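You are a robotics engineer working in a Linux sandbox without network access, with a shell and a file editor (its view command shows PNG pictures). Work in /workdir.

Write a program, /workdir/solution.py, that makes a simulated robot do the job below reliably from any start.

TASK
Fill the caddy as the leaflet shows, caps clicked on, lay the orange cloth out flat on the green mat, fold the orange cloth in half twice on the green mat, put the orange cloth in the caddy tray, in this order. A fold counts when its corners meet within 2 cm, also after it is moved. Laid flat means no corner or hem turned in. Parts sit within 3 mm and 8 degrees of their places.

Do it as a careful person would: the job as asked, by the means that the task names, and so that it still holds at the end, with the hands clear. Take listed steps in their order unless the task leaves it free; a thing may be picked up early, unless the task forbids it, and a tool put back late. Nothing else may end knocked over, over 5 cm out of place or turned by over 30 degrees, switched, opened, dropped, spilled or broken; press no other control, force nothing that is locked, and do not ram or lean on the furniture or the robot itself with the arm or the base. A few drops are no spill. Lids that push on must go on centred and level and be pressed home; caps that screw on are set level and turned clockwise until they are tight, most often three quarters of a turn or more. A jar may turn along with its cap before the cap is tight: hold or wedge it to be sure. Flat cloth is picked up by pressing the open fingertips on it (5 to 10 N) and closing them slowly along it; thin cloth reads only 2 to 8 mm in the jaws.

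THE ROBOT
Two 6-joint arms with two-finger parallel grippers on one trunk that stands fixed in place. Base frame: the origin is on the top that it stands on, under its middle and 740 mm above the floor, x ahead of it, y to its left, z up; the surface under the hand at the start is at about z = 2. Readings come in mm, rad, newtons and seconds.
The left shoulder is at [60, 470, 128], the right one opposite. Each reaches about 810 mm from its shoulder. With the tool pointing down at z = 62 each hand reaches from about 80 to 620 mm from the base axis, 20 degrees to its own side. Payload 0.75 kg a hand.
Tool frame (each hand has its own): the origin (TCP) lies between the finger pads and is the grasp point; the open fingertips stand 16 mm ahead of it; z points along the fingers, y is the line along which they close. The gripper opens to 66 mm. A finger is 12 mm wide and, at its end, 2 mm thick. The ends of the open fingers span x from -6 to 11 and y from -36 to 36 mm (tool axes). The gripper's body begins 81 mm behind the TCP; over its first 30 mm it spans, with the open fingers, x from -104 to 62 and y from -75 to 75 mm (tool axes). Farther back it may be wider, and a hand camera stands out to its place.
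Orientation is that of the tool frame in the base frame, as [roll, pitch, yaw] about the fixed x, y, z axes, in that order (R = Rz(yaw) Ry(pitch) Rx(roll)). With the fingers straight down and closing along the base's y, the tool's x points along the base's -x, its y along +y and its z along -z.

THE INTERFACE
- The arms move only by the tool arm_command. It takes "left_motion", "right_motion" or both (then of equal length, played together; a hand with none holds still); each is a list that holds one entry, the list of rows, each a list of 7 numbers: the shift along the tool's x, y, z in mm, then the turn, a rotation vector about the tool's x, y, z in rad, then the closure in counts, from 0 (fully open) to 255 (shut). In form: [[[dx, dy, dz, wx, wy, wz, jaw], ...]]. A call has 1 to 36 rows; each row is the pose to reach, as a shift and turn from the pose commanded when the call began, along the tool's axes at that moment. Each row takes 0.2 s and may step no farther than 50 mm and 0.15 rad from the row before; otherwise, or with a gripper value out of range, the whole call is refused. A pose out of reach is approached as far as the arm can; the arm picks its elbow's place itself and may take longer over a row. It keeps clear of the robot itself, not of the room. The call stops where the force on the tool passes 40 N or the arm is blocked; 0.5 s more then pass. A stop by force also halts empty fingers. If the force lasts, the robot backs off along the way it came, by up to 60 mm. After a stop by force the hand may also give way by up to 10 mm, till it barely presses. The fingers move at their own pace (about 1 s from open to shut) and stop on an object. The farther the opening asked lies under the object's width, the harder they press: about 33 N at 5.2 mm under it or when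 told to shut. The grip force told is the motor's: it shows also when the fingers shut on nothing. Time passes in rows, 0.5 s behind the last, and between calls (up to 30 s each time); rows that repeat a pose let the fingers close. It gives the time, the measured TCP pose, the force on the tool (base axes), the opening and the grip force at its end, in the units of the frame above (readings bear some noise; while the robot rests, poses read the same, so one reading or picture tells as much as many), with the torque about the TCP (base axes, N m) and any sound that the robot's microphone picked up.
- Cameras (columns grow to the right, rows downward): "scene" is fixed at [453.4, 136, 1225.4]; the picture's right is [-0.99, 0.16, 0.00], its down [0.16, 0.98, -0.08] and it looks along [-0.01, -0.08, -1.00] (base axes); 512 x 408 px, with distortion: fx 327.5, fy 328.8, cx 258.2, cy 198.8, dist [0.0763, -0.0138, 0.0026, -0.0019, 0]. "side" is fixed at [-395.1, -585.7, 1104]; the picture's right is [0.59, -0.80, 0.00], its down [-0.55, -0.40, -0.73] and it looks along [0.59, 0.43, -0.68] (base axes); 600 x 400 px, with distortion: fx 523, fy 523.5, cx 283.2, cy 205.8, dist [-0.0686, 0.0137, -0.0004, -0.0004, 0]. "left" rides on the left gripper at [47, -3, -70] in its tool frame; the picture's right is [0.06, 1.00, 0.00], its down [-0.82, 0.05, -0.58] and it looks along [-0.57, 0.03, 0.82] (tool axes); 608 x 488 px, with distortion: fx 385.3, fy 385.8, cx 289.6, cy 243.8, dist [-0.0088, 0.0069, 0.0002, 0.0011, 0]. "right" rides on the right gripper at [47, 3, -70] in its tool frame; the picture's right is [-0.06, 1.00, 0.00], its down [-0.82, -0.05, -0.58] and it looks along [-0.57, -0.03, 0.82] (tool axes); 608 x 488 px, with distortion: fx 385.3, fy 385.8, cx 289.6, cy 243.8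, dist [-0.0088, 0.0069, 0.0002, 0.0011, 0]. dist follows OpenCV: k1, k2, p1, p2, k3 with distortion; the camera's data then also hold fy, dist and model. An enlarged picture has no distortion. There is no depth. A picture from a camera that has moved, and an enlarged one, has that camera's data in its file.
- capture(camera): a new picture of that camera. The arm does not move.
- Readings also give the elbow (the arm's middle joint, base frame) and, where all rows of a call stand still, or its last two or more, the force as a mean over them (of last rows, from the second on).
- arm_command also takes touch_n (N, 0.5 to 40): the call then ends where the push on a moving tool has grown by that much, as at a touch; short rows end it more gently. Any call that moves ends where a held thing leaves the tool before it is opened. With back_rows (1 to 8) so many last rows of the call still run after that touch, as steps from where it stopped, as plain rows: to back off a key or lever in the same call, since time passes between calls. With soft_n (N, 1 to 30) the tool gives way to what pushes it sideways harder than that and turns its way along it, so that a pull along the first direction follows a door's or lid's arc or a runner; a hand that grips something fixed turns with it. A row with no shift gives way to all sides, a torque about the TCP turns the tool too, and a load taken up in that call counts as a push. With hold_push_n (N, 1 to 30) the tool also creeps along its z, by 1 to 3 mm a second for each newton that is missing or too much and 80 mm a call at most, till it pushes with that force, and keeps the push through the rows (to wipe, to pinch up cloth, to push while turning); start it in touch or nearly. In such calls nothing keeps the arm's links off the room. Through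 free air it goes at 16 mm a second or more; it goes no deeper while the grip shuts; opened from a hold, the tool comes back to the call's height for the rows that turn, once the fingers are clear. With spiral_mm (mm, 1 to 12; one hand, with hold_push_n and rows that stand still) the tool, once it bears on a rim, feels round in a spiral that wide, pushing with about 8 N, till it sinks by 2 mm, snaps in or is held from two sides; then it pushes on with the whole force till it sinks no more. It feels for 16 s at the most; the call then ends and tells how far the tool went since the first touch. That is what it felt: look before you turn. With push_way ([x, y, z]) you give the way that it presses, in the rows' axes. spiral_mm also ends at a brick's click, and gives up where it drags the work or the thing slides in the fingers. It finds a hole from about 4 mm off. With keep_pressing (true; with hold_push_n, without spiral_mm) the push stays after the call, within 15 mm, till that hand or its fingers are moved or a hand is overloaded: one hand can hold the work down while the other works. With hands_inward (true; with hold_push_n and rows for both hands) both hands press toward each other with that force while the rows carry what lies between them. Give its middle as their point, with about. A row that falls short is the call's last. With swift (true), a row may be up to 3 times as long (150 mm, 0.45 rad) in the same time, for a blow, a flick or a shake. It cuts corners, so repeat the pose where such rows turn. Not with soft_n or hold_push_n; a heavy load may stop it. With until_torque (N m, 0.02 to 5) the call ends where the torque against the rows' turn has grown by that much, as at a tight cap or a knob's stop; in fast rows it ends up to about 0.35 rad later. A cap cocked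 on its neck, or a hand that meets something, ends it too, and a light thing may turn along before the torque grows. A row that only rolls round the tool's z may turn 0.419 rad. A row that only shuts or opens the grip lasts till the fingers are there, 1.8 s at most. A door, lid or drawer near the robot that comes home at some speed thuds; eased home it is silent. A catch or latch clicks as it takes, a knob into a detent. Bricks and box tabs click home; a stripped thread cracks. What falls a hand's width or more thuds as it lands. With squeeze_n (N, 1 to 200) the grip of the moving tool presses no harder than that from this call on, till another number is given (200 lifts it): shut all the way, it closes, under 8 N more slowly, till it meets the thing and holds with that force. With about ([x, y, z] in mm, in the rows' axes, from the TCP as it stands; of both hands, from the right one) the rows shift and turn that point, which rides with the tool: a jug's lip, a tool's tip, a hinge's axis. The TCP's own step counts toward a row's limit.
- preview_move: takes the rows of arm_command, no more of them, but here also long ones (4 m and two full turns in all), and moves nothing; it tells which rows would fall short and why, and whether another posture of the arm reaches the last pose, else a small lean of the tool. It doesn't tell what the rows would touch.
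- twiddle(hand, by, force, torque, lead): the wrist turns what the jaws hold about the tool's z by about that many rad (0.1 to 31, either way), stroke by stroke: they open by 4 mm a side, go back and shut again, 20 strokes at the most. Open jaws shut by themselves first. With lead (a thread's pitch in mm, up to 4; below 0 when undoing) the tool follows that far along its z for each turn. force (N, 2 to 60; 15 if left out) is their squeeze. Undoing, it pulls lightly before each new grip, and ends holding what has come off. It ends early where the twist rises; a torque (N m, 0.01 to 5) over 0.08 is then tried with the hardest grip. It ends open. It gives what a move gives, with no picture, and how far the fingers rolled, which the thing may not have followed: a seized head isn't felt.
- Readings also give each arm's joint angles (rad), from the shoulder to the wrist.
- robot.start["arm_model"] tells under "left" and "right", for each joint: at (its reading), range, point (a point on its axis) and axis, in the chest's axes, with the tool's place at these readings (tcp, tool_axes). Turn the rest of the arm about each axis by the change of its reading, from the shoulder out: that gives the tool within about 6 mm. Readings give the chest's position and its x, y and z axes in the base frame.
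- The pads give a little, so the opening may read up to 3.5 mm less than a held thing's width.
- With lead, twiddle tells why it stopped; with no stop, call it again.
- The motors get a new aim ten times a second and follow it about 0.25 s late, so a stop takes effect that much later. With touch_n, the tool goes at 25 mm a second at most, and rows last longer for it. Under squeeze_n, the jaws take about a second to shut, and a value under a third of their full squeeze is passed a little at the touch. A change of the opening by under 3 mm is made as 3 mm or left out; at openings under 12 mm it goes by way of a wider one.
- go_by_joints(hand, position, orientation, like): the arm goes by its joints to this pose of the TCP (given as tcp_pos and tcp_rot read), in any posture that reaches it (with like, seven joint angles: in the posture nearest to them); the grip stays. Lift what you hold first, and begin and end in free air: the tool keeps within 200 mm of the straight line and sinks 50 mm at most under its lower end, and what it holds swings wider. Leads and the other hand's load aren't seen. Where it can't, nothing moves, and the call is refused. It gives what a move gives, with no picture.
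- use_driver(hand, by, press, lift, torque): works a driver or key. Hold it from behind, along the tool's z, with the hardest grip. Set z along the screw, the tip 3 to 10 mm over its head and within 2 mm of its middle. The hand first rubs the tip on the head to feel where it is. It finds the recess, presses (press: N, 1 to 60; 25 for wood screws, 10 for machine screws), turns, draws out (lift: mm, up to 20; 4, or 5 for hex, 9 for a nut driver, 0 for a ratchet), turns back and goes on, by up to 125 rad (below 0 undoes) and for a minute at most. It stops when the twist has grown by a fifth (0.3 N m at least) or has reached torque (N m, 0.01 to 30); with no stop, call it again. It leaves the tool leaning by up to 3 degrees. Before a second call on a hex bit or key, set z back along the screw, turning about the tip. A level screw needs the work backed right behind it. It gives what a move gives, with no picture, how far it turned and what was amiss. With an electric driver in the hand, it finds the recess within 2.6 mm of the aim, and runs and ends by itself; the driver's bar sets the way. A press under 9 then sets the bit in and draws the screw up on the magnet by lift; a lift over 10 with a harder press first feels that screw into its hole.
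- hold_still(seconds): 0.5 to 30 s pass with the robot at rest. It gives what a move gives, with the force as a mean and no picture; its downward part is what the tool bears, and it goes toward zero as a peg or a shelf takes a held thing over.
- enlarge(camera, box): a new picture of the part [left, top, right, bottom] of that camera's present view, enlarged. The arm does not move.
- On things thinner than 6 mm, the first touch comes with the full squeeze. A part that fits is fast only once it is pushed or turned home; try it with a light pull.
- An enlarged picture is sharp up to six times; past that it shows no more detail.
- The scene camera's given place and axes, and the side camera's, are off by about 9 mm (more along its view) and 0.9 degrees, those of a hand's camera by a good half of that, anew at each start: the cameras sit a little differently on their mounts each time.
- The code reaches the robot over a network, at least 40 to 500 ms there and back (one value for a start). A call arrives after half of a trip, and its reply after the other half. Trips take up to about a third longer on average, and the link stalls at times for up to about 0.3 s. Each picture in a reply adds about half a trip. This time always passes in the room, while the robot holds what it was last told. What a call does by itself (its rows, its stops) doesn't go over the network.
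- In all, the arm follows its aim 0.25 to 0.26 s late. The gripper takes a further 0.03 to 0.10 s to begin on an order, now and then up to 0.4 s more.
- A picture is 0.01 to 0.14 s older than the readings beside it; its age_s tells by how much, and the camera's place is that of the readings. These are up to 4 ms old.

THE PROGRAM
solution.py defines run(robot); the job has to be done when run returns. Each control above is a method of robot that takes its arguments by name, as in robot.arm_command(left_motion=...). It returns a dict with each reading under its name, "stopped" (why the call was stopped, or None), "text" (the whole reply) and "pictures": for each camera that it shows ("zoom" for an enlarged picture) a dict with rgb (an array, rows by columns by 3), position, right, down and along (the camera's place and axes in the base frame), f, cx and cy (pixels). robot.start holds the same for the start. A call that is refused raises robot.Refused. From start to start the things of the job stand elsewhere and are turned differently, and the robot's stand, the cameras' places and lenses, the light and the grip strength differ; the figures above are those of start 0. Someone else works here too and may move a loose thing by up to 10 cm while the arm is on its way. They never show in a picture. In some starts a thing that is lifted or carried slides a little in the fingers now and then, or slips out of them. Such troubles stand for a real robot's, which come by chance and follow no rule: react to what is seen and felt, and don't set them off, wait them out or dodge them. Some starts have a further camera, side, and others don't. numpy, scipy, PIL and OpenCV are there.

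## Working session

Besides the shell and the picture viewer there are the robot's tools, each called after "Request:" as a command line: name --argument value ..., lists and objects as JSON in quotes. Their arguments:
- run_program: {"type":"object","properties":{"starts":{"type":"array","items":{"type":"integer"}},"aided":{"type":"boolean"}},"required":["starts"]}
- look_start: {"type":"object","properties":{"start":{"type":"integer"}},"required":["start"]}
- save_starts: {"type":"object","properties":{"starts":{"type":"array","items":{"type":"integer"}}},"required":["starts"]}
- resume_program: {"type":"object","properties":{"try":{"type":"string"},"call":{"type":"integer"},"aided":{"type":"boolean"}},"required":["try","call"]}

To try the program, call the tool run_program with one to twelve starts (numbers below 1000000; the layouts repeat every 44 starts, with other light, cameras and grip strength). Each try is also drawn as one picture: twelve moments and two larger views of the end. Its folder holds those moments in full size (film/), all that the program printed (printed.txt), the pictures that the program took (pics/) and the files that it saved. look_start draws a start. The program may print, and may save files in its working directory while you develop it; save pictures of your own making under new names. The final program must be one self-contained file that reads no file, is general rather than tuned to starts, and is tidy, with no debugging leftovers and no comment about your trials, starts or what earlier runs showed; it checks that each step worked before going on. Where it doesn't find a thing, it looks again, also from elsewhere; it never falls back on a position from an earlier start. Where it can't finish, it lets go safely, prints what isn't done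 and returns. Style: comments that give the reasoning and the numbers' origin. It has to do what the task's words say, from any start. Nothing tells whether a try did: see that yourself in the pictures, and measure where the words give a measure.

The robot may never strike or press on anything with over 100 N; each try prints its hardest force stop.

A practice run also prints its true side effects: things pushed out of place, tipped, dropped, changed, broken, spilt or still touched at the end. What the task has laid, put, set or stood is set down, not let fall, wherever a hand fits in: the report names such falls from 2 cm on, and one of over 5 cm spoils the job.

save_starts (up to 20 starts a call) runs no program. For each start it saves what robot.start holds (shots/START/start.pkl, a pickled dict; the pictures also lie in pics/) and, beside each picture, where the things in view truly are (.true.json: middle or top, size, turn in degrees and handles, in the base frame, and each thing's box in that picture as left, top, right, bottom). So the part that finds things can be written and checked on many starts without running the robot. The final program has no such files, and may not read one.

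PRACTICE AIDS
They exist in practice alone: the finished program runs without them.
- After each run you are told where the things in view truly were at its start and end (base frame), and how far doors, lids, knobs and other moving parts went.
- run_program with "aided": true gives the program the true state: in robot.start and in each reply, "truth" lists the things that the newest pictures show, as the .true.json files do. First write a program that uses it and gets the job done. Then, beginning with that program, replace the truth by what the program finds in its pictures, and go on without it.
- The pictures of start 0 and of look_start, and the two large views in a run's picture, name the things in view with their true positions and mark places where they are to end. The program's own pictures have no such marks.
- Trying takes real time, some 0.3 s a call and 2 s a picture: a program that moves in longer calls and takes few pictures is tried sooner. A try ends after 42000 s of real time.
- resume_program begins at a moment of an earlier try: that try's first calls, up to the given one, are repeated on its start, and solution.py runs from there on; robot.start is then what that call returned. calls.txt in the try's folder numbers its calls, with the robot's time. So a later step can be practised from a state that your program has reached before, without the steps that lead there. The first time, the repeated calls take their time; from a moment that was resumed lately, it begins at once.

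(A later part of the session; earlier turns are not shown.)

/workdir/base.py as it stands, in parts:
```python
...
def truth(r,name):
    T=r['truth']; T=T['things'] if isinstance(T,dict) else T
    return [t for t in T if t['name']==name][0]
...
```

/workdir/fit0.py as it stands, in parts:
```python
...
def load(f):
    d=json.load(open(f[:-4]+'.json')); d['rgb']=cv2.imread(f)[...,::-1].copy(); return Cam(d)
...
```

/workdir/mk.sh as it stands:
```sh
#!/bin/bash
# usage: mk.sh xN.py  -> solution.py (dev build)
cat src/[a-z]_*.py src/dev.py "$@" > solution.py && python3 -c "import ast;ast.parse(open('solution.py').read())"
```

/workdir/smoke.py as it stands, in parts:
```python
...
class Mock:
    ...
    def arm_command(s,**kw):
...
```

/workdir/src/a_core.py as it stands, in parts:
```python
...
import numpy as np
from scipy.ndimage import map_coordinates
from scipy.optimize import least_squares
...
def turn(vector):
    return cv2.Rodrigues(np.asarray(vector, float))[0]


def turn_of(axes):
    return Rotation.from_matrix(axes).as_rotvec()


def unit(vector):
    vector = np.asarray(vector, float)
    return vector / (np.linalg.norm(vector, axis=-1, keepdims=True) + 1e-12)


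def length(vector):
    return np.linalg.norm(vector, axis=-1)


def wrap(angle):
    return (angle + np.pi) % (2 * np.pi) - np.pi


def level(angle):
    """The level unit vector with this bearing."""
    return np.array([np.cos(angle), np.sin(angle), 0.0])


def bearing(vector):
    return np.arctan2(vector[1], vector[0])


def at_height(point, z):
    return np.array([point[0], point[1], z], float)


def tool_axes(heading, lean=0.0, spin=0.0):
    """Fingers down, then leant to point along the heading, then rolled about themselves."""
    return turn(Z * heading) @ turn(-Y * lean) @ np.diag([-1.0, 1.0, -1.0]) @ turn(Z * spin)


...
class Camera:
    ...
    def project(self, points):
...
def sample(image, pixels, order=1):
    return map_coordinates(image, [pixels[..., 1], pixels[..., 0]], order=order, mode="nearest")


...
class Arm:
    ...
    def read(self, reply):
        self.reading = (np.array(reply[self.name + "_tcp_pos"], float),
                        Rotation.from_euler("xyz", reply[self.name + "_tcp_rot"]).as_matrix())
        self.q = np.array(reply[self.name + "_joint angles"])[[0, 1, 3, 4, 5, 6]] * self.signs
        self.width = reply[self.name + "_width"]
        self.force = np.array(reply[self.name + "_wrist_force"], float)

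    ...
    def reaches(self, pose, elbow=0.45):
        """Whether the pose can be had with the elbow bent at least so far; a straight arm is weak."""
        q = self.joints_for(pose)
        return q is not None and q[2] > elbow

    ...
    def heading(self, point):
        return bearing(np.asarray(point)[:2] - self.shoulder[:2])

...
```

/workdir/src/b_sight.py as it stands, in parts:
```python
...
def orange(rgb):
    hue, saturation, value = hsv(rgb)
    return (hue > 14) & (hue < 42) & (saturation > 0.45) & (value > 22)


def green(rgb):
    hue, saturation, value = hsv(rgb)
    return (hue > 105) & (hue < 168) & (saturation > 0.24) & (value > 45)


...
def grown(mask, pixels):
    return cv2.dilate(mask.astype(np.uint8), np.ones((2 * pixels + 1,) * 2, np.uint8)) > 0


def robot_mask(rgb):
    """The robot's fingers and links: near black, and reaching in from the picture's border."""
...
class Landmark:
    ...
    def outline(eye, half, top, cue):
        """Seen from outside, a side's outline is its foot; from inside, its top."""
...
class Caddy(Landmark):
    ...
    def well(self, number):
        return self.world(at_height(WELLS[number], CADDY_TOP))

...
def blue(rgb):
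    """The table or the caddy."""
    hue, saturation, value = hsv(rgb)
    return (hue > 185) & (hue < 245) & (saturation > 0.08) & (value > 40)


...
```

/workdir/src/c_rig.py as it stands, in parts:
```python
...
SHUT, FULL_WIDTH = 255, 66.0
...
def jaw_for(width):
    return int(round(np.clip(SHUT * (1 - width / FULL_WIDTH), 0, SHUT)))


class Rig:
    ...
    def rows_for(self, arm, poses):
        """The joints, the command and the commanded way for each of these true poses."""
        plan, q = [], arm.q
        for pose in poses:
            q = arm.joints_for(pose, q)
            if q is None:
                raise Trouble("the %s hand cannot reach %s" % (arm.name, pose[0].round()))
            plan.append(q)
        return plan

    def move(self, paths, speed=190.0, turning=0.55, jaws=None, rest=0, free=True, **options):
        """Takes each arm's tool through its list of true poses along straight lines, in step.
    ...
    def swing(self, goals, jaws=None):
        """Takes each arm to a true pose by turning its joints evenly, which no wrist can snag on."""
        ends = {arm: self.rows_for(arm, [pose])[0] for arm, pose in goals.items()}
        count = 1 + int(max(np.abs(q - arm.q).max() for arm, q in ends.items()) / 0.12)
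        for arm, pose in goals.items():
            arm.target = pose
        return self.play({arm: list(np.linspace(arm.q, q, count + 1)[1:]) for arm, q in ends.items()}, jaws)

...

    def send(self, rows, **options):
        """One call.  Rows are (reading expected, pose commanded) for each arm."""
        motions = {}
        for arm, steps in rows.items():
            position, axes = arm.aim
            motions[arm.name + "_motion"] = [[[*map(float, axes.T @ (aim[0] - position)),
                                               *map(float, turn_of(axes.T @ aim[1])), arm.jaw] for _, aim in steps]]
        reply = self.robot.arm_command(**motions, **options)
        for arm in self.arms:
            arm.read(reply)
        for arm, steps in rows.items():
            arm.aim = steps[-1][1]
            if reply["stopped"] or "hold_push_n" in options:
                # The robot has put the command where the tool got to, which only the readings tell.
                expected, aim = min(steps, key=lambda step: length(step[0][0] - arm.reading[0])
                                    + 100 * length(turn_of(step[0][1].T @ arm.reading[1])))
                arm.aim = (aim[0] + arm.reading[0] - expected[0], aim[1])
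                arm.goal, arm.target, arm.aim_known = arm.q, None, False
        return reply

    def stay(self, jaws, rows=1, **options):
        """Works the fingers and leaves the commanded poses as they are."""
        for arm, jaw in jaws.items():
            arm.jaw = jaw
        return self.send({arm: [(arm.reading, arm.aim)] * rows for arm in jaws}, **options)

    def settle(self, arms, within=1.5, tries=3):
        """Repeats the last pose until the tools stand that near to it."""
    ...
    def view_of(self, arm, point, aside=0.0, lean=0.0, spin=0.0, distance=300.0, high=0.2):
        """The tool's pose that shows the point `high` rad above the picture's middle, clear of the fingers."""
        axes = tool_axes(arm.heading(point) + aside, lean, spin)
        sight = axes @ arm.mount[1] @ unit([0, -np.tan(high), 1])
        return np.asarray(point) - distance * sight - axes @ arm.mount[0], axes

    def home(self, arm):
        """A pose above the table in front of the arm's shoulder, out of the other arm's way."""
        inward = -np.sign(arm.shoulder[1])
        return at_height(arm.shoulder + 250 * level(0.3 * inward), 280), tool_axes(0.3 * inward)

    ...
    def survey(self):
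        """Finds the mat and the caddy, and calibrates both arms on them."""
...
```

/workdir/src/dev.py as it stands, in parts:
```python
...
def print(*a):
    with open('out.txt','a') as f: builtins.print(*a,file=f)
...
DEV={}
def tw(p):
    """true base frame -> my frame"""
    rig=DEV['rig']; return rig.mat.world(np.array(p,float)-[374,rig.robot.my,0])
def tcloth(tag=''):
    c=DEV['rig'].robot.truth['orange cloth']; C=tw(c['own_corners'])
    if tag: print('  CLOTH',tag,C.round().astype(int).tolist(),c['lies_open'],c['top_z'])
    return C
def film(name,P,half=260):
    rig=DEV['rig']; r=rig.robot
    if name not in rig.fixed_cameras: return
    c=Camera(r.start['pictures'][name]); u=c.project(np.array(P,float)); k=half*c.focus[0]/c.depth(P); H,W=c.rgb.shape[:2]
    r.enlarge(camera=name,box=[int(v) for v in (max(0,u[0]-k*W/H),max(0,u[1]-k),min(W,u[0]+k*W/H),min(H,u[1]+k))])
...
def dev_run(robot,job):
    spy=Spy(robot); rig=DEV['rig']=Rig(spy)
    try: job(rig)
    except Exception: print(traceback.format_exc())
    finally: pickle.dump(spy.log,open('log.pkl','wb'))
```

```bash
cd /workdir && cut -c1-260 runs/010_start1/out.txt | tail -42; python3 -c "
import pickle
L=pickle.load(open('runs/010_start1/log.pkl','rb'))
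for i,l in enumerate(L):
    if i>=55 and l['call']=='arm_command': print(i+1,l['stopped'],l['text'][:900].replace('\n',' | '));print()
" | cut -c1-1000 | head -12
```

```text
  #38 t=53.3 w=181 r n=1 jaw=62 p=[ 355.6 -459.9   27.6] err=[-0.2 -0.  -0.4] F=[-0.7, 1.1, -3.1] wd=50.0 
  #39 t=55.2 w=197 r n=6 jaw=62 p=[ 354.2 -460.    18.3] err=[-1.6 -0.1 13.3] F=[-2.2, -0.4, 0.9] wd=50.0 {'touch_n': 4}
     TEXT 
  #40 t=56.2 w=207 r n=2 jaw=62 p=[ 355.9 -460.    17.7] err= F=[0.1, 1.0, 6.7] wd=50.2 {'hold_push_n': 6}
  #41 t=58.2 w=230 r n=4 jaw=255 p=[ 356.7 -459.1   17.7] err= F=[1.2, 1.0, 8.7] wd=1.6 {'hold_push_n': 6}
  CLOTH shut [[274, -412, 1], [348, -462, 27], [301, -468, 5], [291, -295, 1]] 0.22 61.0
  #42 t=59.4 w=246 r n=3 jaw=255 p=[ 355.6 -460.7   58.4] err=[-0.2 -0.8 -1.6] F=[0.3, 0.3, -4.4] wd=1.6 
  #43 t=63.6 w=286 r n=18 jaw=255 p=[ 293.5 -134.1  434.8] err=[ 0.1 -1.3 -0.2] F=[-3.8, -4.9, -9.1] wd=1.6 
  CLOTH hang [[288, -191, 173], [286, -141, 439], [310, -107, 198], [342, -164, 73]] 0.15 439.0
rel [[-6.0, -57.0, -262.0], [-7.0, -7.0, 4.0], [16.0, 27.0, -237.0], [49.0, -30.0, -362.0]]
  #45 t=66.3 w=311 l n=10 jaw=0 p=[182.  130.7 261.5] err=[ 0.1  1.2 -2.2] F=[1.6, -4.7, 2.0] wd=66.0 
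  CLOTH hang [[276, -182, 172], [287, -141, 440], [298, -87, 200], [329, -136, 70]] 0.15 440.0
take 2 spin 0.2874504324536642 -> -0.1786605077901089
  #47 t=69.0 w=336 r n=10 jaw=255 p=[ 294.7 -131.7  434.9] err=[ 1.2  1.1 -0.1] F=[0.2, -0.8, -0.7] wd=1.6 
  CLOTH turned [[297, -185, 172], [291, -140, 440], [275, -93, 198], [327, -119, 71]] 0.14 440.0
rel [[2.0, -53.0, -263.0], [-3.0, -8.0, 5.0], [-20.0, 39.0, -237.0], [32.0, 13.0, -364.0]]
  #51 t=72.1 w=366 l n=11 jaw=0 p=[237.3 -19.9 210.5] err=[-2.8 -2.3 -2.8] F=[0.8, 0.6, 2.9] wd=66.0 
  CLOTH near [[315, -182, 173], [291, -140, 440], [274, -97, 198], [331, -116, 71]] 0.14 440.0
  #53 t=73.8 w=381 l n=5 jaw=0 p=[ 275.8 -103.3  213.3] err=[-1.1  0.  -0. ] F=[-2.7, 6.5, 1.0] wd=66.0 
  CLOTH at [[335, -178, 176], [291, -140, 440], [280, -119, 199], [341, -125, 72]] 0.13 440.0
  #55 t=76.3 w=406 l n=2 jaw=255 p=[ 278.3 -103.6  212.9] err=[ 1.3 -0.3 -0.4] F=[-0.9, 3.5, 0.0] wd=2.2 
  CLOTH got [[340, -170, 175], [291, -139, 440], [281, -108, 198], [323, -133, 73]] 0.11 440.0
corner in tool [14.5  0.2  6.7] edge 244.2253058141191
W 224.13136689066633
  #58 t=78.2 w=426 l n=11 jaw=255 p=[272.1 -68.2 244.8] err=[  26.8 -123.   -95.2] F=[2.1, -4.0, -2.1] wd=2.2 
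  #58 t=78.2 w=426 r n=11 jaw=255 p=[ 279.4 -134.4  402. ] err=[36.  5. 62.] F=[3.5, 5.3, 6.1] wd=1.6 
  CLOTH spread [[256, -131, 135], [274, -142, 406], [274, -69, 227], [289, -80, 92]] 0.12 406.0
  #63 t=79.7 w=444 l n=4 jaw=255 p=[272.5 -67.2 246.1] err=[  27.  -136.9  -93.9] F=[4.5, -5.6, -2.4] wd=2.2 
  #63 t=79.7 w=444 r n=4 jaw=255 p=[ 275.7 -140.1  400.7] err=[32.4 14.3 60.7] F=[3.6, 4.6, 5.1] wd=1.6 
  CLOTH taut [[255, -128, 135], [270, -148, 406], [274, -67, 228], [292, -78, 93]] 0.12 406.0
  #65 t=82.8 w=482 l n=23 jaw=255 p=[ 340.7 -158.5  146.4] err=[-154.8 -223.2  122.4] F=[-3.8, 9.6, -0.1] wd=2.2 
  #65 t=82.8 w=482 r n=23 jaw=255 p=[ 322.2 -143.8  254.9] err=[-171.1   10.5  230.9] F=[-0.4, 0.1, 3.6] wd=1.6 
  CLOTH laid [[323, -178, 24], [316, -150, 260], [340, -157, 130], [328, -142, 3]] 0.12 260.0
  #69 t=84.5 w=505 l n=2 jaw=139 p=[ 340.8 -158.8  147.1] err=[-154.6 -223.6  123.1] F=[-4.0, 4.6, 0.3] wd=30.1 
  #69 t=84.5 w=505 r n=2 jaw=139 p=[ 322.4 -144.1  253.9] err=[-170.9   10.2  229.9] F=[-0.4, -1.0, 0.2] wd=29.6 
  #70 t=86.1 w=511 l n=5 jaw=139 p=[308.4 -84.7 205.4] err=[-177.2 -162.    85.4] F=[2.6, -7.9, -0.5] wd=30.1 
  #70 t=86.1 w=511 r n=5 jaw=139 p=[ 313.6 -155.5  350.4] err=[-169.6   11.2  230.4] F=[-3.5, -4.5, -5.3] wd=29.6 
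  #71 t=87.2 w=514 l n=8 jaw=139 p=[286.7 -88.1 207.4] err=[-21.7  -3.5 -32.6] F=[2.7, -7.5, -1.0] wd=30.1 
  #71 t=87.2 w=514 r n=8 jaw=139 p=[ 294.9 -160.4  368.9] err=[-18.6  -4.9  18.5] F=[-0.1, -0.4, -3.6] wd=29.6 
  #72 t=95.0 w=530 l n=34 jaw=139 p=[296.2 388.9 210.2] err=[ -2.6  -7.2 -69.8] F=[3.7, -1.8, 0.7] wd=30.1 
  #72 t=95.0 w=530 r n=34 jaw=139 p=[ 288.9 -403.1  306.8] err=[-9.9 -7.  26.8] F=[4.2, 1.2, 3.6] wd=29.6 
  CLOTH free [[297, -167, 3], [465, -185, 3], [368, -178, 30], [328, -144, 3]] 0.26 60.0
58 None time_s: 78.2 | left_tcp_pos: [275.5, -65.3, 240.9] | left_tcp_rot: [-2.903, 1.22, 2.229] | left_wrist_force: [2.1, -4.0, -2.1] | left_torque: [-0.02, 0.0, 0.02] | left_width: 2.2 | left_finger_force: 33.0 | left_joint angles: [1.199, 0.166, 0.0, 1.768, 0.932, -0.038, -0.836] | left_elbow: [99.0, 369.1, 414.0] | left hand out of reach, approached as far as the arm can: row 3 (row 3: the arm can't take that pose from this posture; short by 25.0 mm and 0.122 rad) | right_tcp_pos: [274.2, -128.4, 405.7] | right_tcp_rot: [-3.042, 0.534, -1.897] | right_wrist_force: [3.5, 5.3, 6.1] | right_torque: [-0.08, 0.11, -0.12] | right_width: 1.6 | right_finger_force: 33.0 | right_joint angles: [0.997, -0.072, 0.0, 1.136, 0.028, 1.536, -0.215] | right_elbow: [81.2, -437.8, 432.0] | left joints allow a turn about the tool's z of: [2.269, -4.712] | right joints allow a turn about the tool's z of: [3.142, -2.793] | chest position: [-0.2, -0.2, 1

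63 None time_s: 79.7 | left_tcp_pos: [275.8, -64.4, 242.0] | left_tcp_rot: [-2.894, 1.22, 2.241] | left_wrist_force: [4.5, -5.6, -2.4] | left_torque: [0.04, 0.08, -0.05] | left_width: 2.2 | left_finger_force: 33.2 | left_joint angles: [1.199, 0.162, 0.0, 1.768, 1.018, -0.038, -0.916] | left_elbow: [99.1, 370.0, 414.0] | left hand out of reach, approached as far as the arm can: row 1 (row 1: the arm can't take that pose from this posture; short by 9.0 mm and 0.017 rad) | right_tcp_pos: [270.7, -134.4, 404.9] | right_tcp_rot: [-3.044, 0.525, -1.897] | right_wrist_force: [3.6, 4.6, 5.1] | right_torque: [-0.05, 0.08, -0.04] | right_width: 1.6 | right_finger_force: 32.7 | right_joint angles: [0.997, -0.091, 0.0, 1.159, 0.028, 1.541, -0.215] | right_elbow: [76.9, -442.9, 431.9] | left joints allow a turn about the tool's z of: [2.443, -4.363] | right joints allow a turn about the tool's z of: [3.142, -2.793] | chest position: [-0.2, -0.2, 1

65 None time_s: 82.8 | left_tcp_pos: [351.0, -157.4, 153.3] | left_tcp_rot: [-2.857, 1.098, 2.333] | left_wrist_force: [-3.8, 9.6, -0.1] | left_torque: [-0.03, 0.02, -0.01] | left_width: 2.2 | left_finger_force: 33.3 | left_joint angles: [1.14, 0.639, 0.0, 1.246, 3.049, -0.14, -2.902] | left_elbow: [155.1, 264.1, 332.9] | left hand out of reach, approached as far as the arm can: row 11 (row 11: joint 4 at its end (1 is at the shoulder); short by 12.0 mm and 0.017 rad) | right_tcp_pos: [318.2, -137.3, 258.4] | right_tcp_rot: [-3.06, 0.443, -1.978] | right_wrist_force: [-0.4, 0.1, 3.6] | right_torque: [-0.09, 0.04, -0.06] | right_width: 1.6 | right_finger_force: 32.9 | right_joint angles: [0.895, -0.084, 0.0, 1.634, 0.037, 1.143, -0.258] | right_elbow: [81.9, -443.2, 432.1] | left joints allow a turn about the tool's z of: [0.175, -5.934] |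 right joints allow a turn about the tool's z of: [3.316, -2.793] | chest position: [-0.2, -0.2, 1

69 None time_s: 84.5 | left_tcp_pos: [351.5, -157.8, 153.9] | left_tcp_rot: [-2.863, 1.103, 2.329] | left_wrist_force: [-4.0, 4.6, 0.3] | left_mean force: [-2.63, 5.47, 0.69] | left_torque: [0.06, 0.07, 0.03] | left_width: 30.1 | left_finger_force: 0.0 | left_joint angles: [1.14, 0.639, 0.0, 1.246, 3.046, -0.136, -2.901] | left_elbow: [155.1, 264.1, 332.9] | right_tcp_pos: [317.9, -137.5, 257.3] | right_tcp_rot: [-3.058, 0.438, -1.978] | right_wrist_force: [-0.4, -1.0, 0.2] | right_mean force: [-1.06, -0.57, 1.02] | right_torque: [0.08, -0.01, -0.01] | right_width: 29.6 | right_finger_force: 0.1 | right_joint angles: [0.895, -0.082, 0.0, 1.634, 0.035, 1.145, -0.258] | right_elbow: [81.9, -443.2, 432.1] | left joints allow a turn about the tool's z of: [0.175, -5.934] | right joints allow a turn about the tool's z of: [3.316, -2.793] | chest position: [-0.2, -0.2, 128.0] | chest axes: [[1.0, 0.0, 0.0], [0.0, 1.0, 0.0], [0.0, 0.0, 1.0]]

70 None time_s: 86.1 | left_tcp_pos: [318.1, -83.8, 212.1] | left_tcp_rot: [-2.839, 1.112, 2.349] | left_wrist_force: [2.6, -7.9, -0.5] | left_torque: [-0.13, -0.03, -0.02] | left_width: 30.1 | left_finger_force: 0.0 | left_joint angles: [1.138, 0.305, 0.0, 1.604, 3.039, -0.099, -2.89] | left_elbow: [122.0, 336.1, 396.0] | right_tcp_pos: [309.2, -149.2, 354.3] | right_tcp_rot: [-3.058, 0.442, -1.969] | right_wrist_force: [-3.5, -4.5, -5.3] | right_torque: [0.0, -0.07, 0.03] | right_width: 29.6 | right_finger_force: 0.0 | right_joint angles: [0.892, -0.07, 0.0, 1.292, 0.038, 1.475, -0.26] | right_elbow: [84.1, -440.1, 430.9] | left joints allow a turn about the tool's z of: [0.349, -5.934] | right joints allow a turn about the tool's z of: [3.316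, -2.793] | chest position: [-0.2, -0.2, 128.0] | chest axes: [[1.0, 0.0, 0.0], [0.0, 1.0, 0.0], [0.0, 0.0, 1.0]]

71 None time_s: 87.2 | left_tcp_pos: [295.8, -87.1, 215.0] | left_tcp_rot: [-2.807, 1.154, 2.34] | left_wrist_force: [2.7, -7.5, -1.0] | left_torque: [0.1, 0.08, 0.02] | left_width: 30.1 | left_finger_force: 0.1 | left_joint angles: [1.173, 0.283, 0.0, 1.658, 2.908, -0.024, -2.761] | left_elbow: [115.0, 339.9, 400.1] | left hand out of reach, approached as far as the arm can: row 1 (row 1: the arm can't take that pose from this posture; short by 13.0 mm and 0.035 rad) | right_tcp_pos: [290.2, -153.7, 372.4] | right_tcp_rot: [-3.063, 0.417, -1.941] | right_wrist_force: [-0.1, -0.4, -3.6] | right_torque: [0.08, 0.0, -0.04] | right_width: 29.6 | right_finger_force: 0.1 | right_joint angles: [0.923, -0.079, 0.0, 1.229, 0.035, 1.571, -0.255] | right_elbow: [81.1, -442.0, 432.0] | left joints allow a turn about the tool's z of: [2.443, -5.934] | right joints allow a turn about the tool's z of: [3.316, -2.793] | chest position: [-0.2, -0.2, 
```

```bash
cd /workdir; ls runs/010_start1/pics | grep png | tail -22 | tr '\n' ' '; cat mont.py
```

```text
034_right.png 036_right.png 039_right.png 042_right.png 054_zoom.png 056_left.png 059_left.png 060_right.png 061_zoom.png 063_left.png 065_left.png 068_left.png 069_zoom.png 071_zoom.png 072_zoom.png 073_left.png 074_right.png 076_zoom.png 079_zoom.png 080_left.png 081_right.png 087_zoom.png import sys,cv2,numpy as np
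def mont(files,out,cols=4,w=480,h=384,labels=None):
    ims=[]
    for i,f in enumerate(files):
        im=cv2.imread(f) if isinstance(f,str) else f
        s=min(w/im.shape[1],h/im.shape[0])
        im=cv2.resize(im,None,fx=s,fy=s,interpolation=cv2.INTER_AREA if s<1 else cv2.INTER_CUBIC)
        c=np.zeros((h,w,3),np.uint8); c[:im.shape[0],:im.shape[1]]=im[:h,:w]
        lab=labels[i] if labels else (f.split('/')[-1] if isinstance(f,str) else str(i))
        cv2.putText(c,str(lab),(4,16),0,0.5,(0,0,0),3);cv2.putText(c,str(lab),(4,16),0,0.5,(0,255,255),1)
        ims.append(c)
    while len(ims)%cols: ims.append(np.zeros((h,w,3),np.uint8))
    cv2.imwrite(out,np.vstack([np.hstack(ims[i:i+cols]) for i in range(0,len(ims),cols)]))
if __name__=='__main__':
    mont(sys.argv[5:],sys.argv[1],int(sys.argv[2]),int(sys.argv[3]),int(sys.argv[4]))
```

```bash
cd /workdir/runs/010_start1/pics && python3 /workdir/mont.py /workdir/v/a.png 3 500 400 042_right.png 054_zoom.png 056_left.png 059_left.png 060_right.png 063_left.png 065_left.png 068_left.png 069_zoom.png
```

```text
(no output)
```

View /workdir/v/a.png

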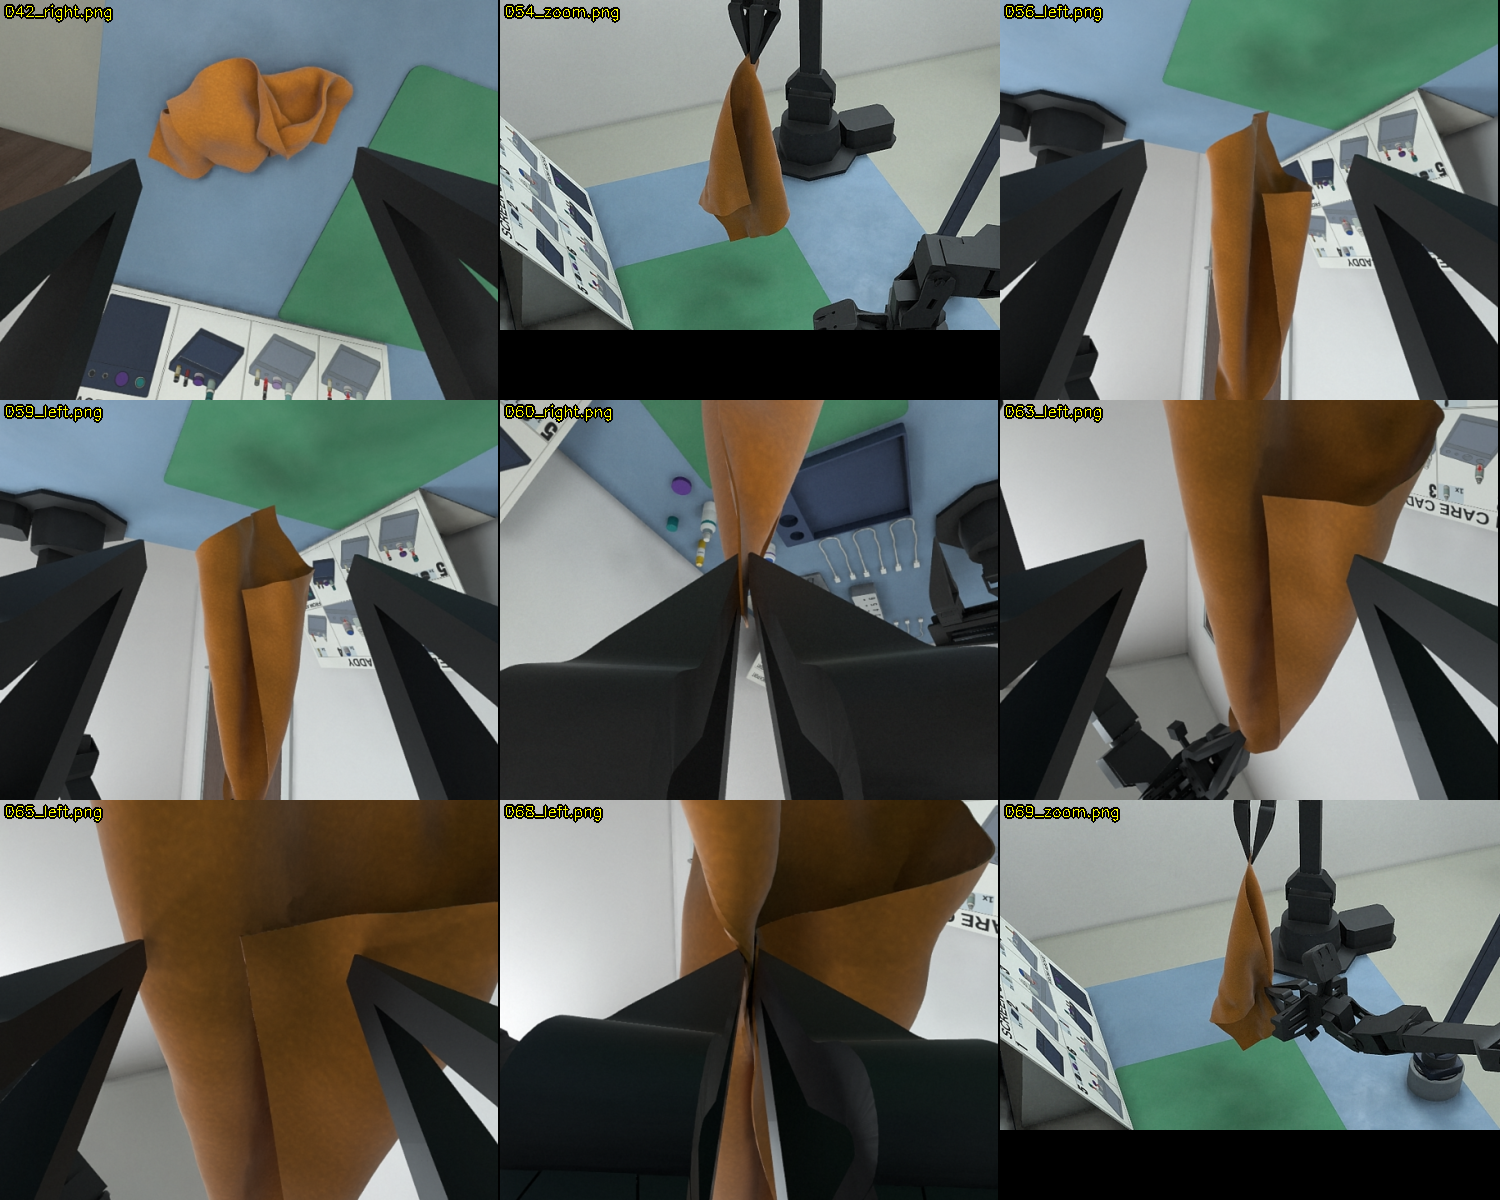

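```bash
cd /workdir
python3 - <<'E'
import re
s=open('src/c_rig.py').read()
s=s.replace('''        """The joints, the command and the commanded way for each of these true poses."""''','''        """What the joints have to read at each of these true poses."""''')
s=s.replace('''    def send(self, rows, **options):
        """One call.  Rows are (reading expected, pose commanded) for each arm."""
        motions = {}
        for arm, steps in rows.items():
            position, axes = arm.aim
            motions[arm.name + "_motion"] = [[[*map(float, axes.T @ (aim[0] - position)),
                                               *map(float, turn_of(axes.T @ aim[1])), arm.jaw] for _, aim in steps]]
        reply = self.robot.arm_command(**motions, **options)
        for arm in self.arms:
            arm.read(reply)
        for arm, steps in rows.items():
            arm.aim = steps[-1][1]
            if reply["stopped"] or "hold_push_n" in options:''','''    def send(self, rows, gradually=False, **options):
        """One call.  Rows are (reading expected, pose commanded) for each arm.

        The fingers are told their new opening at once, or gradually over the rows.
        """
        motions = {}
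        for arm, steps in rows.items():
            position, axes = arm.aim
            jaws = np.linspace(jaw_for(arm.width) if gradually else arm.jaw, arm.jaw, len(steps) + 1)[1:]
            motions[arm.name + "_motion"] = [[
                [*map(float, axes.T @ (aim[0] - position)), *map(float, turn_of(axes.T @ aim[1])), int(round(jaw))]
                for (_, aim), jaw in zip(steps, jaws)]]
        reply = self.robot.arm_command(**motions, **options)
        if "hand out of reach" in reply["text"] and not reply["stopped"]:
            reply["stopped"] = "out of reach"
        for arm in self.arms:
            arm.read(reply)
        for arm, steps in rows.items():
            arm.aim = steps[-1][1]
            if reply["stopped"] or "hold_push_n" in options:''')
open('src/c_rig.py','w').write(s)
E
cat > src/e_cloth.py <<'E'


# ---------------------------------------------------------------------------
# The cloth: its outline on the table, and pinching, trailing and laying it.
# ---------------------------------------------------------------------------

CLOTH_SIDE, CLOTH_TOP = 260.0, 3.0
TIP = np.array([3.0, 0.0, 16.0])  # midway between the fingertips' ends, in the tool's axes
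PINCH_WIDTH = 38.0


def largest(mask):
    count, labels, stats, _ = cv2.connectedComponentsWithStats(mask.astype(np.uint8))
    return labels == 1 + np.argmax(stats[1:, cv2.CC_STAT_AREA]) if count > 1 else mask


def cloth_and_table(rgb):
    """Where a picture shows the cloth, and where it shows the bare mat, table or caddy."""
    smooth = cv2.GaussianBlur(rgb.astype(np.float32), (0, 0), 0.7)
    cloth = grown(orange(rgb), 1) & (smooth[..., 0] > 1.12 * smooth[..., 1])
    cloth = binary_fill_holes(cv2.morphologyEx(cloth.astype(np.uint8), cv2.MORPH_OPEN, np.ones((2, 2))))
    return cloth, grown(green(rgb) | blue(rgb), 2) & ~cloth & ~grown(robot_mask(rgb), 3)


class Outline:
    """The cloth's footprint, from pictures taken from several sides, in cells of 1 mm."""

    def __init__(self, cameras, around, z=CLOTH_TOP):
        self.cameras, self.z = cameras, z
        self.origin = at_height(np.round(around) - 330, z)
        points = self.origin + np.stack([*np.indices((661, 661)), np.zeros((661, 661))], -1)
        self.covered, self.bare = [], []
        for camera in cameras:
            pixels = camera.project(points)
            for views, mask in zip((self.covered, self.bare), cloth_and_table(camera.rgb)):
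                views.append(sample(np.pad(mask, 1).astype(np.float32), pixels + 1) > 0.5)
        # What stands high seems to lie farther off, so only what no picture shows bare is counted.
        self.mask = largest(np.any(self.covered, 0) & ~np.any(self.bare, 0) & (points[..., 0] < 600))
        self.area = self.mask.sum()
        if self.area > 3000:
            self.middle = points[self.mask].mean(0)
            self.inside = distance_transform_edt(self.mask) - distance_transform_edt(~self.mask)
            contour = max(cv2.findContours(self.mask.astype(np.uint8), cv2.RETR_EXTERNAL, cv2.CHAIN_APPROX_NONE)[0], key=len)
            self.rim = self.world(contour[:, 0, ::-1])
            self.vertices = self.world(cv2.approxPolyDP(cv2.convexHull(contour), 5.0, True)[:, 0, ::-1])

    def world(self, cells):
        return self.origin + np.c_[cells, np.zeros(len(cells))]

    def depth(self, points):
        """How far these points lie inside the footprint."""
        return sample(self.inside, (np.asarray(points) - self.origin)[..., 1::-1])

    def pinch_near(self, vertex, along, width=PINCH_WIDTH):
        """The spot nearest to a vertex where both fingertips, `width` apart, stand on cloth."""
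        offsets = np.stack([*np.indices((61, 61)) * 2.0 - 60, np.zeros((61, 61))], -1).reshape(-1, 3)
        feet = np.array([a * width / 2 * along + b * 5 * np.cross(Z, along) for a in (-1, 1) for b in (-1, 1)])
        shortfall = np.maximum(0, 4 - self.depth(vertex + offsets[:, None] + feet).min(1))
        return vertex + offsets[np.argmin(length(offsets) + 5 * shortfall)]


def hand_at(arm, tip, yaw, grounded=False):
    """The pose with the fingertips at `tip`, leaning as little as the reach asks; None beyond it.

    On the table the hand leans only about the line of its fingertips, so that both touch.
    """
    own = arm.heading(tip)
    for lean in np.arange(0, 0.61 if grounded else 1.01, 0.05):
        axes = tool_axes(yaw, lean * np.sign(np.cos(yaw - own))) if grounded else tool_axes(own, lean, own - yaw)
        pose = tip - axes @ TIP, axes
        if arm.reaches(pose, 0.75):
            return pose
    return None


class Pinch:
    """One fingertip stays at `anchor`, and the other comes to it from `anchor + PINCH_WIDTH * out`."""

    def __init__(self, arm, anchor, out, yaw):
        self.arm, self.anchor, self.out, self.yaw = arm, anchor, out, yaw

    def moved(self, anchor, angle):
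        return Pinch(self.arm, anchor, turn(Z * angle) @ self.out, self.yaw + angle)

    def pose(self, opening=0.0, height=0.0, grounded=True):
        return hand_at(self.arm, self.anchor + self.out * opening / 2 + Z * height, self.yaw, grounded)


def yaw_across(arm, point, along, angle=0.0):
    """Of the two yaws that close the fingers along a line, the one that suits a later turn by `angle`."""
    yaw = bearing(along) + np.pi / 2
    own = arm.heading(point) - angle / 2
    return own + wrap(2 * (yaw - own)) / 2


class ClothWork:
    def __init__(self, rig):
        self.rig, self.mat = rig, rig.mat
        # The cloth is laid toward the robot and toward its middle line, where both arms reach well.
        self.spot = self.mat.world([-15, np.clip(-self.mat.place[1], -45, 45), CLOTH_TOP])

    def look(self, around):
        rig, views = self.rig, {}
        for arm in rig.arms:
            poses = [rig.view_of(arm, around, 0, lean, 0, 450, 0.15) for lean in np.arange(0.1, 0.9, 0.1)]
            views[arm] = next((pose for pose in poses if arm.reaches(pose, 0.6)), rig.home(arm))
        rig.swing(views, jaws={arm: 0 for arm in rig.arms})
        return Outline([rig.look(arm) for arm in rig.arms], around)

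    def take(self, pinches):
        """Presses the open fingertips on the cloth and closes them along it."""
        rig = self.rig
        hovers = {p.arm: p.pose(PINCH_WIDTH) for p in pinches}
        rig.swing({p.arm: p.pose(PINCH_WIDTH, 110, False) for p in pinches},
                  jaws={arm: jaw_for(PINCH_WIDTH) for arm in hovers})
        rig.move({arm: [(place - axes[:, 2] * back, axes) for back in (45, 7)] for arm, (place, axes) in hovers.items()})
        rig.settle(list(hovers))
        rig.stay({arm: arm.jaw for arm in hovers}, rows=4, hold_push_n=6)
        self.slide(pinches, -1, SHUT, hold_push_n=6)
        rig.stay({arm: SHUT for arm in hovers}, rows=2)
        return all(arm.width > 0.8 for arm in hovers)

    def slide(self, pinches, way, jaw, **options):
        """Works the fingers while the hand follows, so that the anchored fingertip stays put."""
        rows = {}
        for p in pinches:
            p.arm.jaw = jaw
            shifts = np.linspace(0, way * PINCH_WIDTH / 2, 7)[1:, None] * p.out
            rows[p.arm] = [tuple((place + shift, axes) for place, axes in (p.arm.reading, p.arm.aim)) for shift in shifts]
        self.rig.send(rows, gradually=True, **options)
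        for p in pinches:
            p.arm.goal, p.arm.target, p.arm.aim_known = p.arm.q, None, False

    def release(self, pinches):
        self.slide(pinches, 1, jaw_for(PINCH_WIDTH))
        self.rig.move({p.arm: [p.pose(PINCH_WIDTH, 30), p.pose(PINCH_WIDTH, 120, False)] for p in pinches})

    def trail(self, arm, outline, vertex):
        """Hangs the cloth from one vertex and trails it out across the mat."""
        way = -np.sign(arm.shoulder[1]) * Y
        options = []
        for angle in np.arange(0, np.pi, np.pi / 8):
            middle = outline.pinch_near(vertex, level(angle))
            out = level(angle) * np.sign((vertex - middle) @ level(angle) + 1e-6)
            pinch = Pinch(arm, middle - out * PINCH_WIDTH / 2, out, yaw_across(arm, middle, out))
            if pinch.pose(PINCH_WIDTH):
                options.append((length(middle - vertex), angle, pinch))
        pinch = min(options)[2]
        if not self.take([pinch]):
            return False
        end = self.spot + 120 * way - 20 * X
        angle = wrap(bearing(way) - bearing(pinch.out))
        angle = arm.heading(end) + np.clip(wrap(pinch.yaw + angle - arm.heading(end)), -2.2, 2.2) - pinch.yaw
        top, laid = pinch.moved(end - 420 * way, angle), pinch.moved(end, angle)
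        path = [pinch.pose(0, 40), pinch.moved((pinch.anchor + top.anchor) / 2, angle / 3).pose(0, 220, False),
                pinch.moved(top.anchor, angle * 2 / 3).pose(0, 370, False), top.pose(0, 385, False)]
        self.rig.move({arm: path}, speed=160, turning=0.9, rest=3, free=False)
        self.note("hang")
        path = [pinch.moved(end - 210 * way, angle).pose(0, 195, False), laid.pose(0, 6, False)]
        self.rig.move({arm: path}, speed=150, free=False)
        self.slide([laid], 1, jaw_for(PINCH_WIDTH))
        self.rig.move({arm: [laid.pose(PINCH_WIDTH, 120, False)]})
        return True

    def plan_pair(self, outline, first, second):
        """Pinches at two vertices for the left and the right hand, and the turn that lays them along y."""
        if first[1] < second[1]:
            first, second = second, first
        line = unit(first - second)
        angle = wrap(bearing(self.mat.axes[:, 1]) - bearing(line))
        pinches = []
        for arm, vertex, out in zip(self.rig.arms, (first, second), (line, -line)):
            for twist in (0, 0.3, -0.3, 0.6, -0.6):
                along = turn(Z * twist) @ out
                middle = outline.pinch_near(vertex, along)
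                pinch = Pinch(arm, middle - along * PINCH_WIDTH / 2, along, yaw_across(arm, middle, along, angle))
                if pinch.pose(PINCH_WIDTH):
                    pinches.append(pinch)
                    break
            else:
                return None
        return pinches

    def lay(self, outline, pinches, slack):
        """Lifts the cloth by two pinches, takes up `slack` between them and lays it on the mat."""
        left, right = pinches
        line, middle = left.anchor - right.anchor, (left.anchor + right.anchor) / 2
        angle = wrap(bearing(self.mat.axes[:, 1]) - bearing(line))
        # The hands lead and the cloth follows them, with the same face up as before.
        lead = self.mat.axes[:, 0] * np.sign((middle - outline.middle) @ np.cross(line, Z))
        end = self.spot + (CLOTH_SIDE / 2 - 10) * lead
        start = end - (330 if lead[0] > 0 else 280) * lead

        def held(place, share):
            half = turn(Z * angle * share) @ unit(line) * (length(line) + slack * share) / 2
            return [p.moved(place + side * half, angle * share) for p, side in zip(pinches, (1, -1))]

        stages = [(held(middle, 0), 40, True)]
        stages += [(held(middle + (start - middle) * share, share), min(285, 60 + 330 * share), False)
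                   for share in (0.25, 0.5, 0.75, 1)]
        stages += [(held((start + end) / 2, 1), 140, False), (held(end, 1), 5, True)]
        paths = {p.arm: [pair[k].pose(0, height, grounded) for pair, height, grounded in stages] for k, p in enumerate(pinches)}
        if any(pose is None for path in paths.values() for pose in path):
            print('  unreachable', [[pose is None for pose in path] for path in paths.values()])
            return False
        if not self.take(pinches):
            self.release(pinches)
            return False
        self.rig.move({arm: path[:5] for arm, path in paths.items()}, speed=160, turning=0.8, rest=3, free=False)
        self.note("hang2")
        self.rig.move({arm: path[5:] for arm, path in paths.items()}, speed=130, free=False)
        self.note("laid")
        self.release(held(end, 1))
        return True

    def note(self, tag):
        pass
E
sed -i 's/^from scipy.ndimage import map_coordinates/from scipy.ndimage import binary_fill_holes, distance_transform_edt, map_coordinates/' src/a_core.py
cat >> src/dev.py <<'E'
def save_outline(o,tag,marks=()):
    """plan picture of an outline + its cameras, for offline work"""
    C=tcloth(); n=len(DEV['rig'].robot.log)
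    pickle.dump(dict(cams=[{k:v for k,v in c.__dict__.items()} for c in o.cameras],around=o.origin+330,C=C,mat=DEV['rig'].mat.place,tag=tag,marks=marks),open(f'o{n:03d}.pkl','wb'))
E
cat > x4.py <<'E'
def _note(self,tag):
    tcloth(tag)
    if tag.startswith('hang'): film('side',np.mean(tcloth(),0),240)
ClothWork.note=_note
def job(rig):
    r=rig.robot; r.quiet=True; rig.survey(); r.quiet=False; w=ClothWork(rig)
    around=at_height(tw(r.truth['orange cloth']['centre']),3)
    for rnd in range(5):
        o=w.look(around); C=tcloth('round %d area %d'%(rnd,o.area)); around=w.spot
        V=o.vertices; d=length(V[:,None]-C[None]); true=d.min(1)<9; idx=d.argmin(1)
        print('  V',[(v[:2].astype(int).tolist(),int(i) if t else None) for v,t,i in zip(V,true,idx)])
        if true.sum()==4 and r.truth['orange cloth']['lies_open']>.93:
            save_outline(o,'flat'); print('FLAT sides',length(C-np.roll(C,1,0))); break
        best=(0,None)
        for i in range(len(V)):
            for j in range(i):
                D=length(V[i]-V[j]); adj=true[i] and true[j] and (idx[i]-idx[j])%2==1
                if D<190 or D>305 or (true[i] and true[j] and not adj) or rnd==0: continue
                s=(o.rim-V[i])@np.cross(Z,unit(V[j]-V[i])); over=min(s.max(),-s.min())
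                pp=w.plan_pair(o,V[i],V[j])
                sc=300+100*(int(true[i])+int(true[j]))-2*over-abs(D-260)-30*abs(unit(V[i]-V[j])[0])
                if pp and sc>best[0]: best=(sc,pp,i,j,adj,D)
        if best[1]:
            sc,pp,i,j,adj,D=best; print('  PAIR',V[i],V[j],'adj',adj,'D',D,'score',sc,'anchors',pp[0].anchor,pp[1].anchor)
            save_outline(o,'pair',[(p.anchor,p.anchor+p.out*PINCH_WIDTH) for p in pp])
            print('  ->',w.lay(o,pp,max(0,255-D) if adj else 0))
        else:
            k=np.argmax(true*100+length(V-o.middle)); print('  SINGLE',V[k]); save_outline(o,'single',[(V[k],V[k])])
            print('  ->',w.trail(rig.right,o,V[k]))
            around=w.spot-60*Y
    else:
        o=w.look(around); tcloth('end area %d'%o.area); save_outline(o,'end')
def run(robot): dev_run(robot,job)
E
./mk.sh x4.py && OMP_NUM_THREADS=1 python3 smoke.py runs/008_start0 35; cut -c1-220 /tmp/smoke/out.txt | tail -32
```

```text
  #7 sight left n=236 share=1.00 tip moved [3.8 0.7 1.6] rot 1.29
  #9 sight left n=210 share=1.00 tip moved [-1.  -1.5 -3.1] rot 0.94
  #11 sight left n=239 share=1.00 tip moved [ 0.3 -0.4 -0.2] rot 0.22
  #13 sight left n=233 share=1.00 tip moved [0.4 0.  0. ] rot 0.07
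  #15 sight left n=168 share=1.00 tip moved [ 0.  -0.4 -0.2] rot 0.14
  #17 sight left n=159 share=1.00 tip moved [-0.3  0.1 -0.1] rot 0.18
  #20 sight right n=195 share=0.98 tip moved [ -4.6 -10.1  -4.4] rot 4.71
  #22 sight right n=258 share=0.98 tip moved [ 6.1  2.2 -0.3] rot 0.29
  #24 sight right n=56 share=1.00 tip moved [ 0.   1.3 -0.7] rot 0.29
  #26 sight right n=193 share=0.99 tip moved [-0.1  0.1 -0.2] rot 0.28
  #28 sight right n=106 share=1.00 tip moved [ 0.6 -0.4 -1.2] rot 0.08
  #30 sight right n=175 share=0.98 tip moved [ 0.8 -0.4 -0.5] rot 0.15
  #32 sight right n=87 share=0.99 tip moved [ 0.7 -0.6 -0.6] rot 0.22
  #34 t=57.8 w=6 l n=18 jaw=0 p=[277.7 406.  280.3] err=[ 30.5 501.7  58.3] F=[1.8, -0.4, 0.9] wd=65.9 
  #34 t=57.8 w=6 r n=18 jaw=0 p=[ 315.9 -376.6  234.3] err=[141.7  44.8 -84.8] F=[-4.2, -1.0, -3.2] wd=65.9 
Traceback (most recent call last):
  File "solution.py", line 1109, in dev_run
    try: job(rig)
         ~~~^^^^^
  File "solution.py", line 1124, in job
    o=w.look(around); C=tcloth('round %d area %d'%(rnd,o.area)); around=w.spot
  File "solution.py", line 944, in look
    return Outline([rig.look(arm) for arm in rig.arms], around)
                    ~~~~~~~~^^^^^
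  File "solution.py", line 777, in look
    return self.learn_from(arm, self.picture(arm))
                                ~~~~~~~~~~~~^^^^^
  File "solution.py", line 763, in picture
    camera = Camera(self.robot.capture(camera=arm.name)["pictures"][arm.name])
                    ~~~~~~~~~~~~~~~~~~~~~~~~~~~~~~~~~~~~~~~~~~~~~~~^^^^^^^^^^
KeyError: 'left'
```

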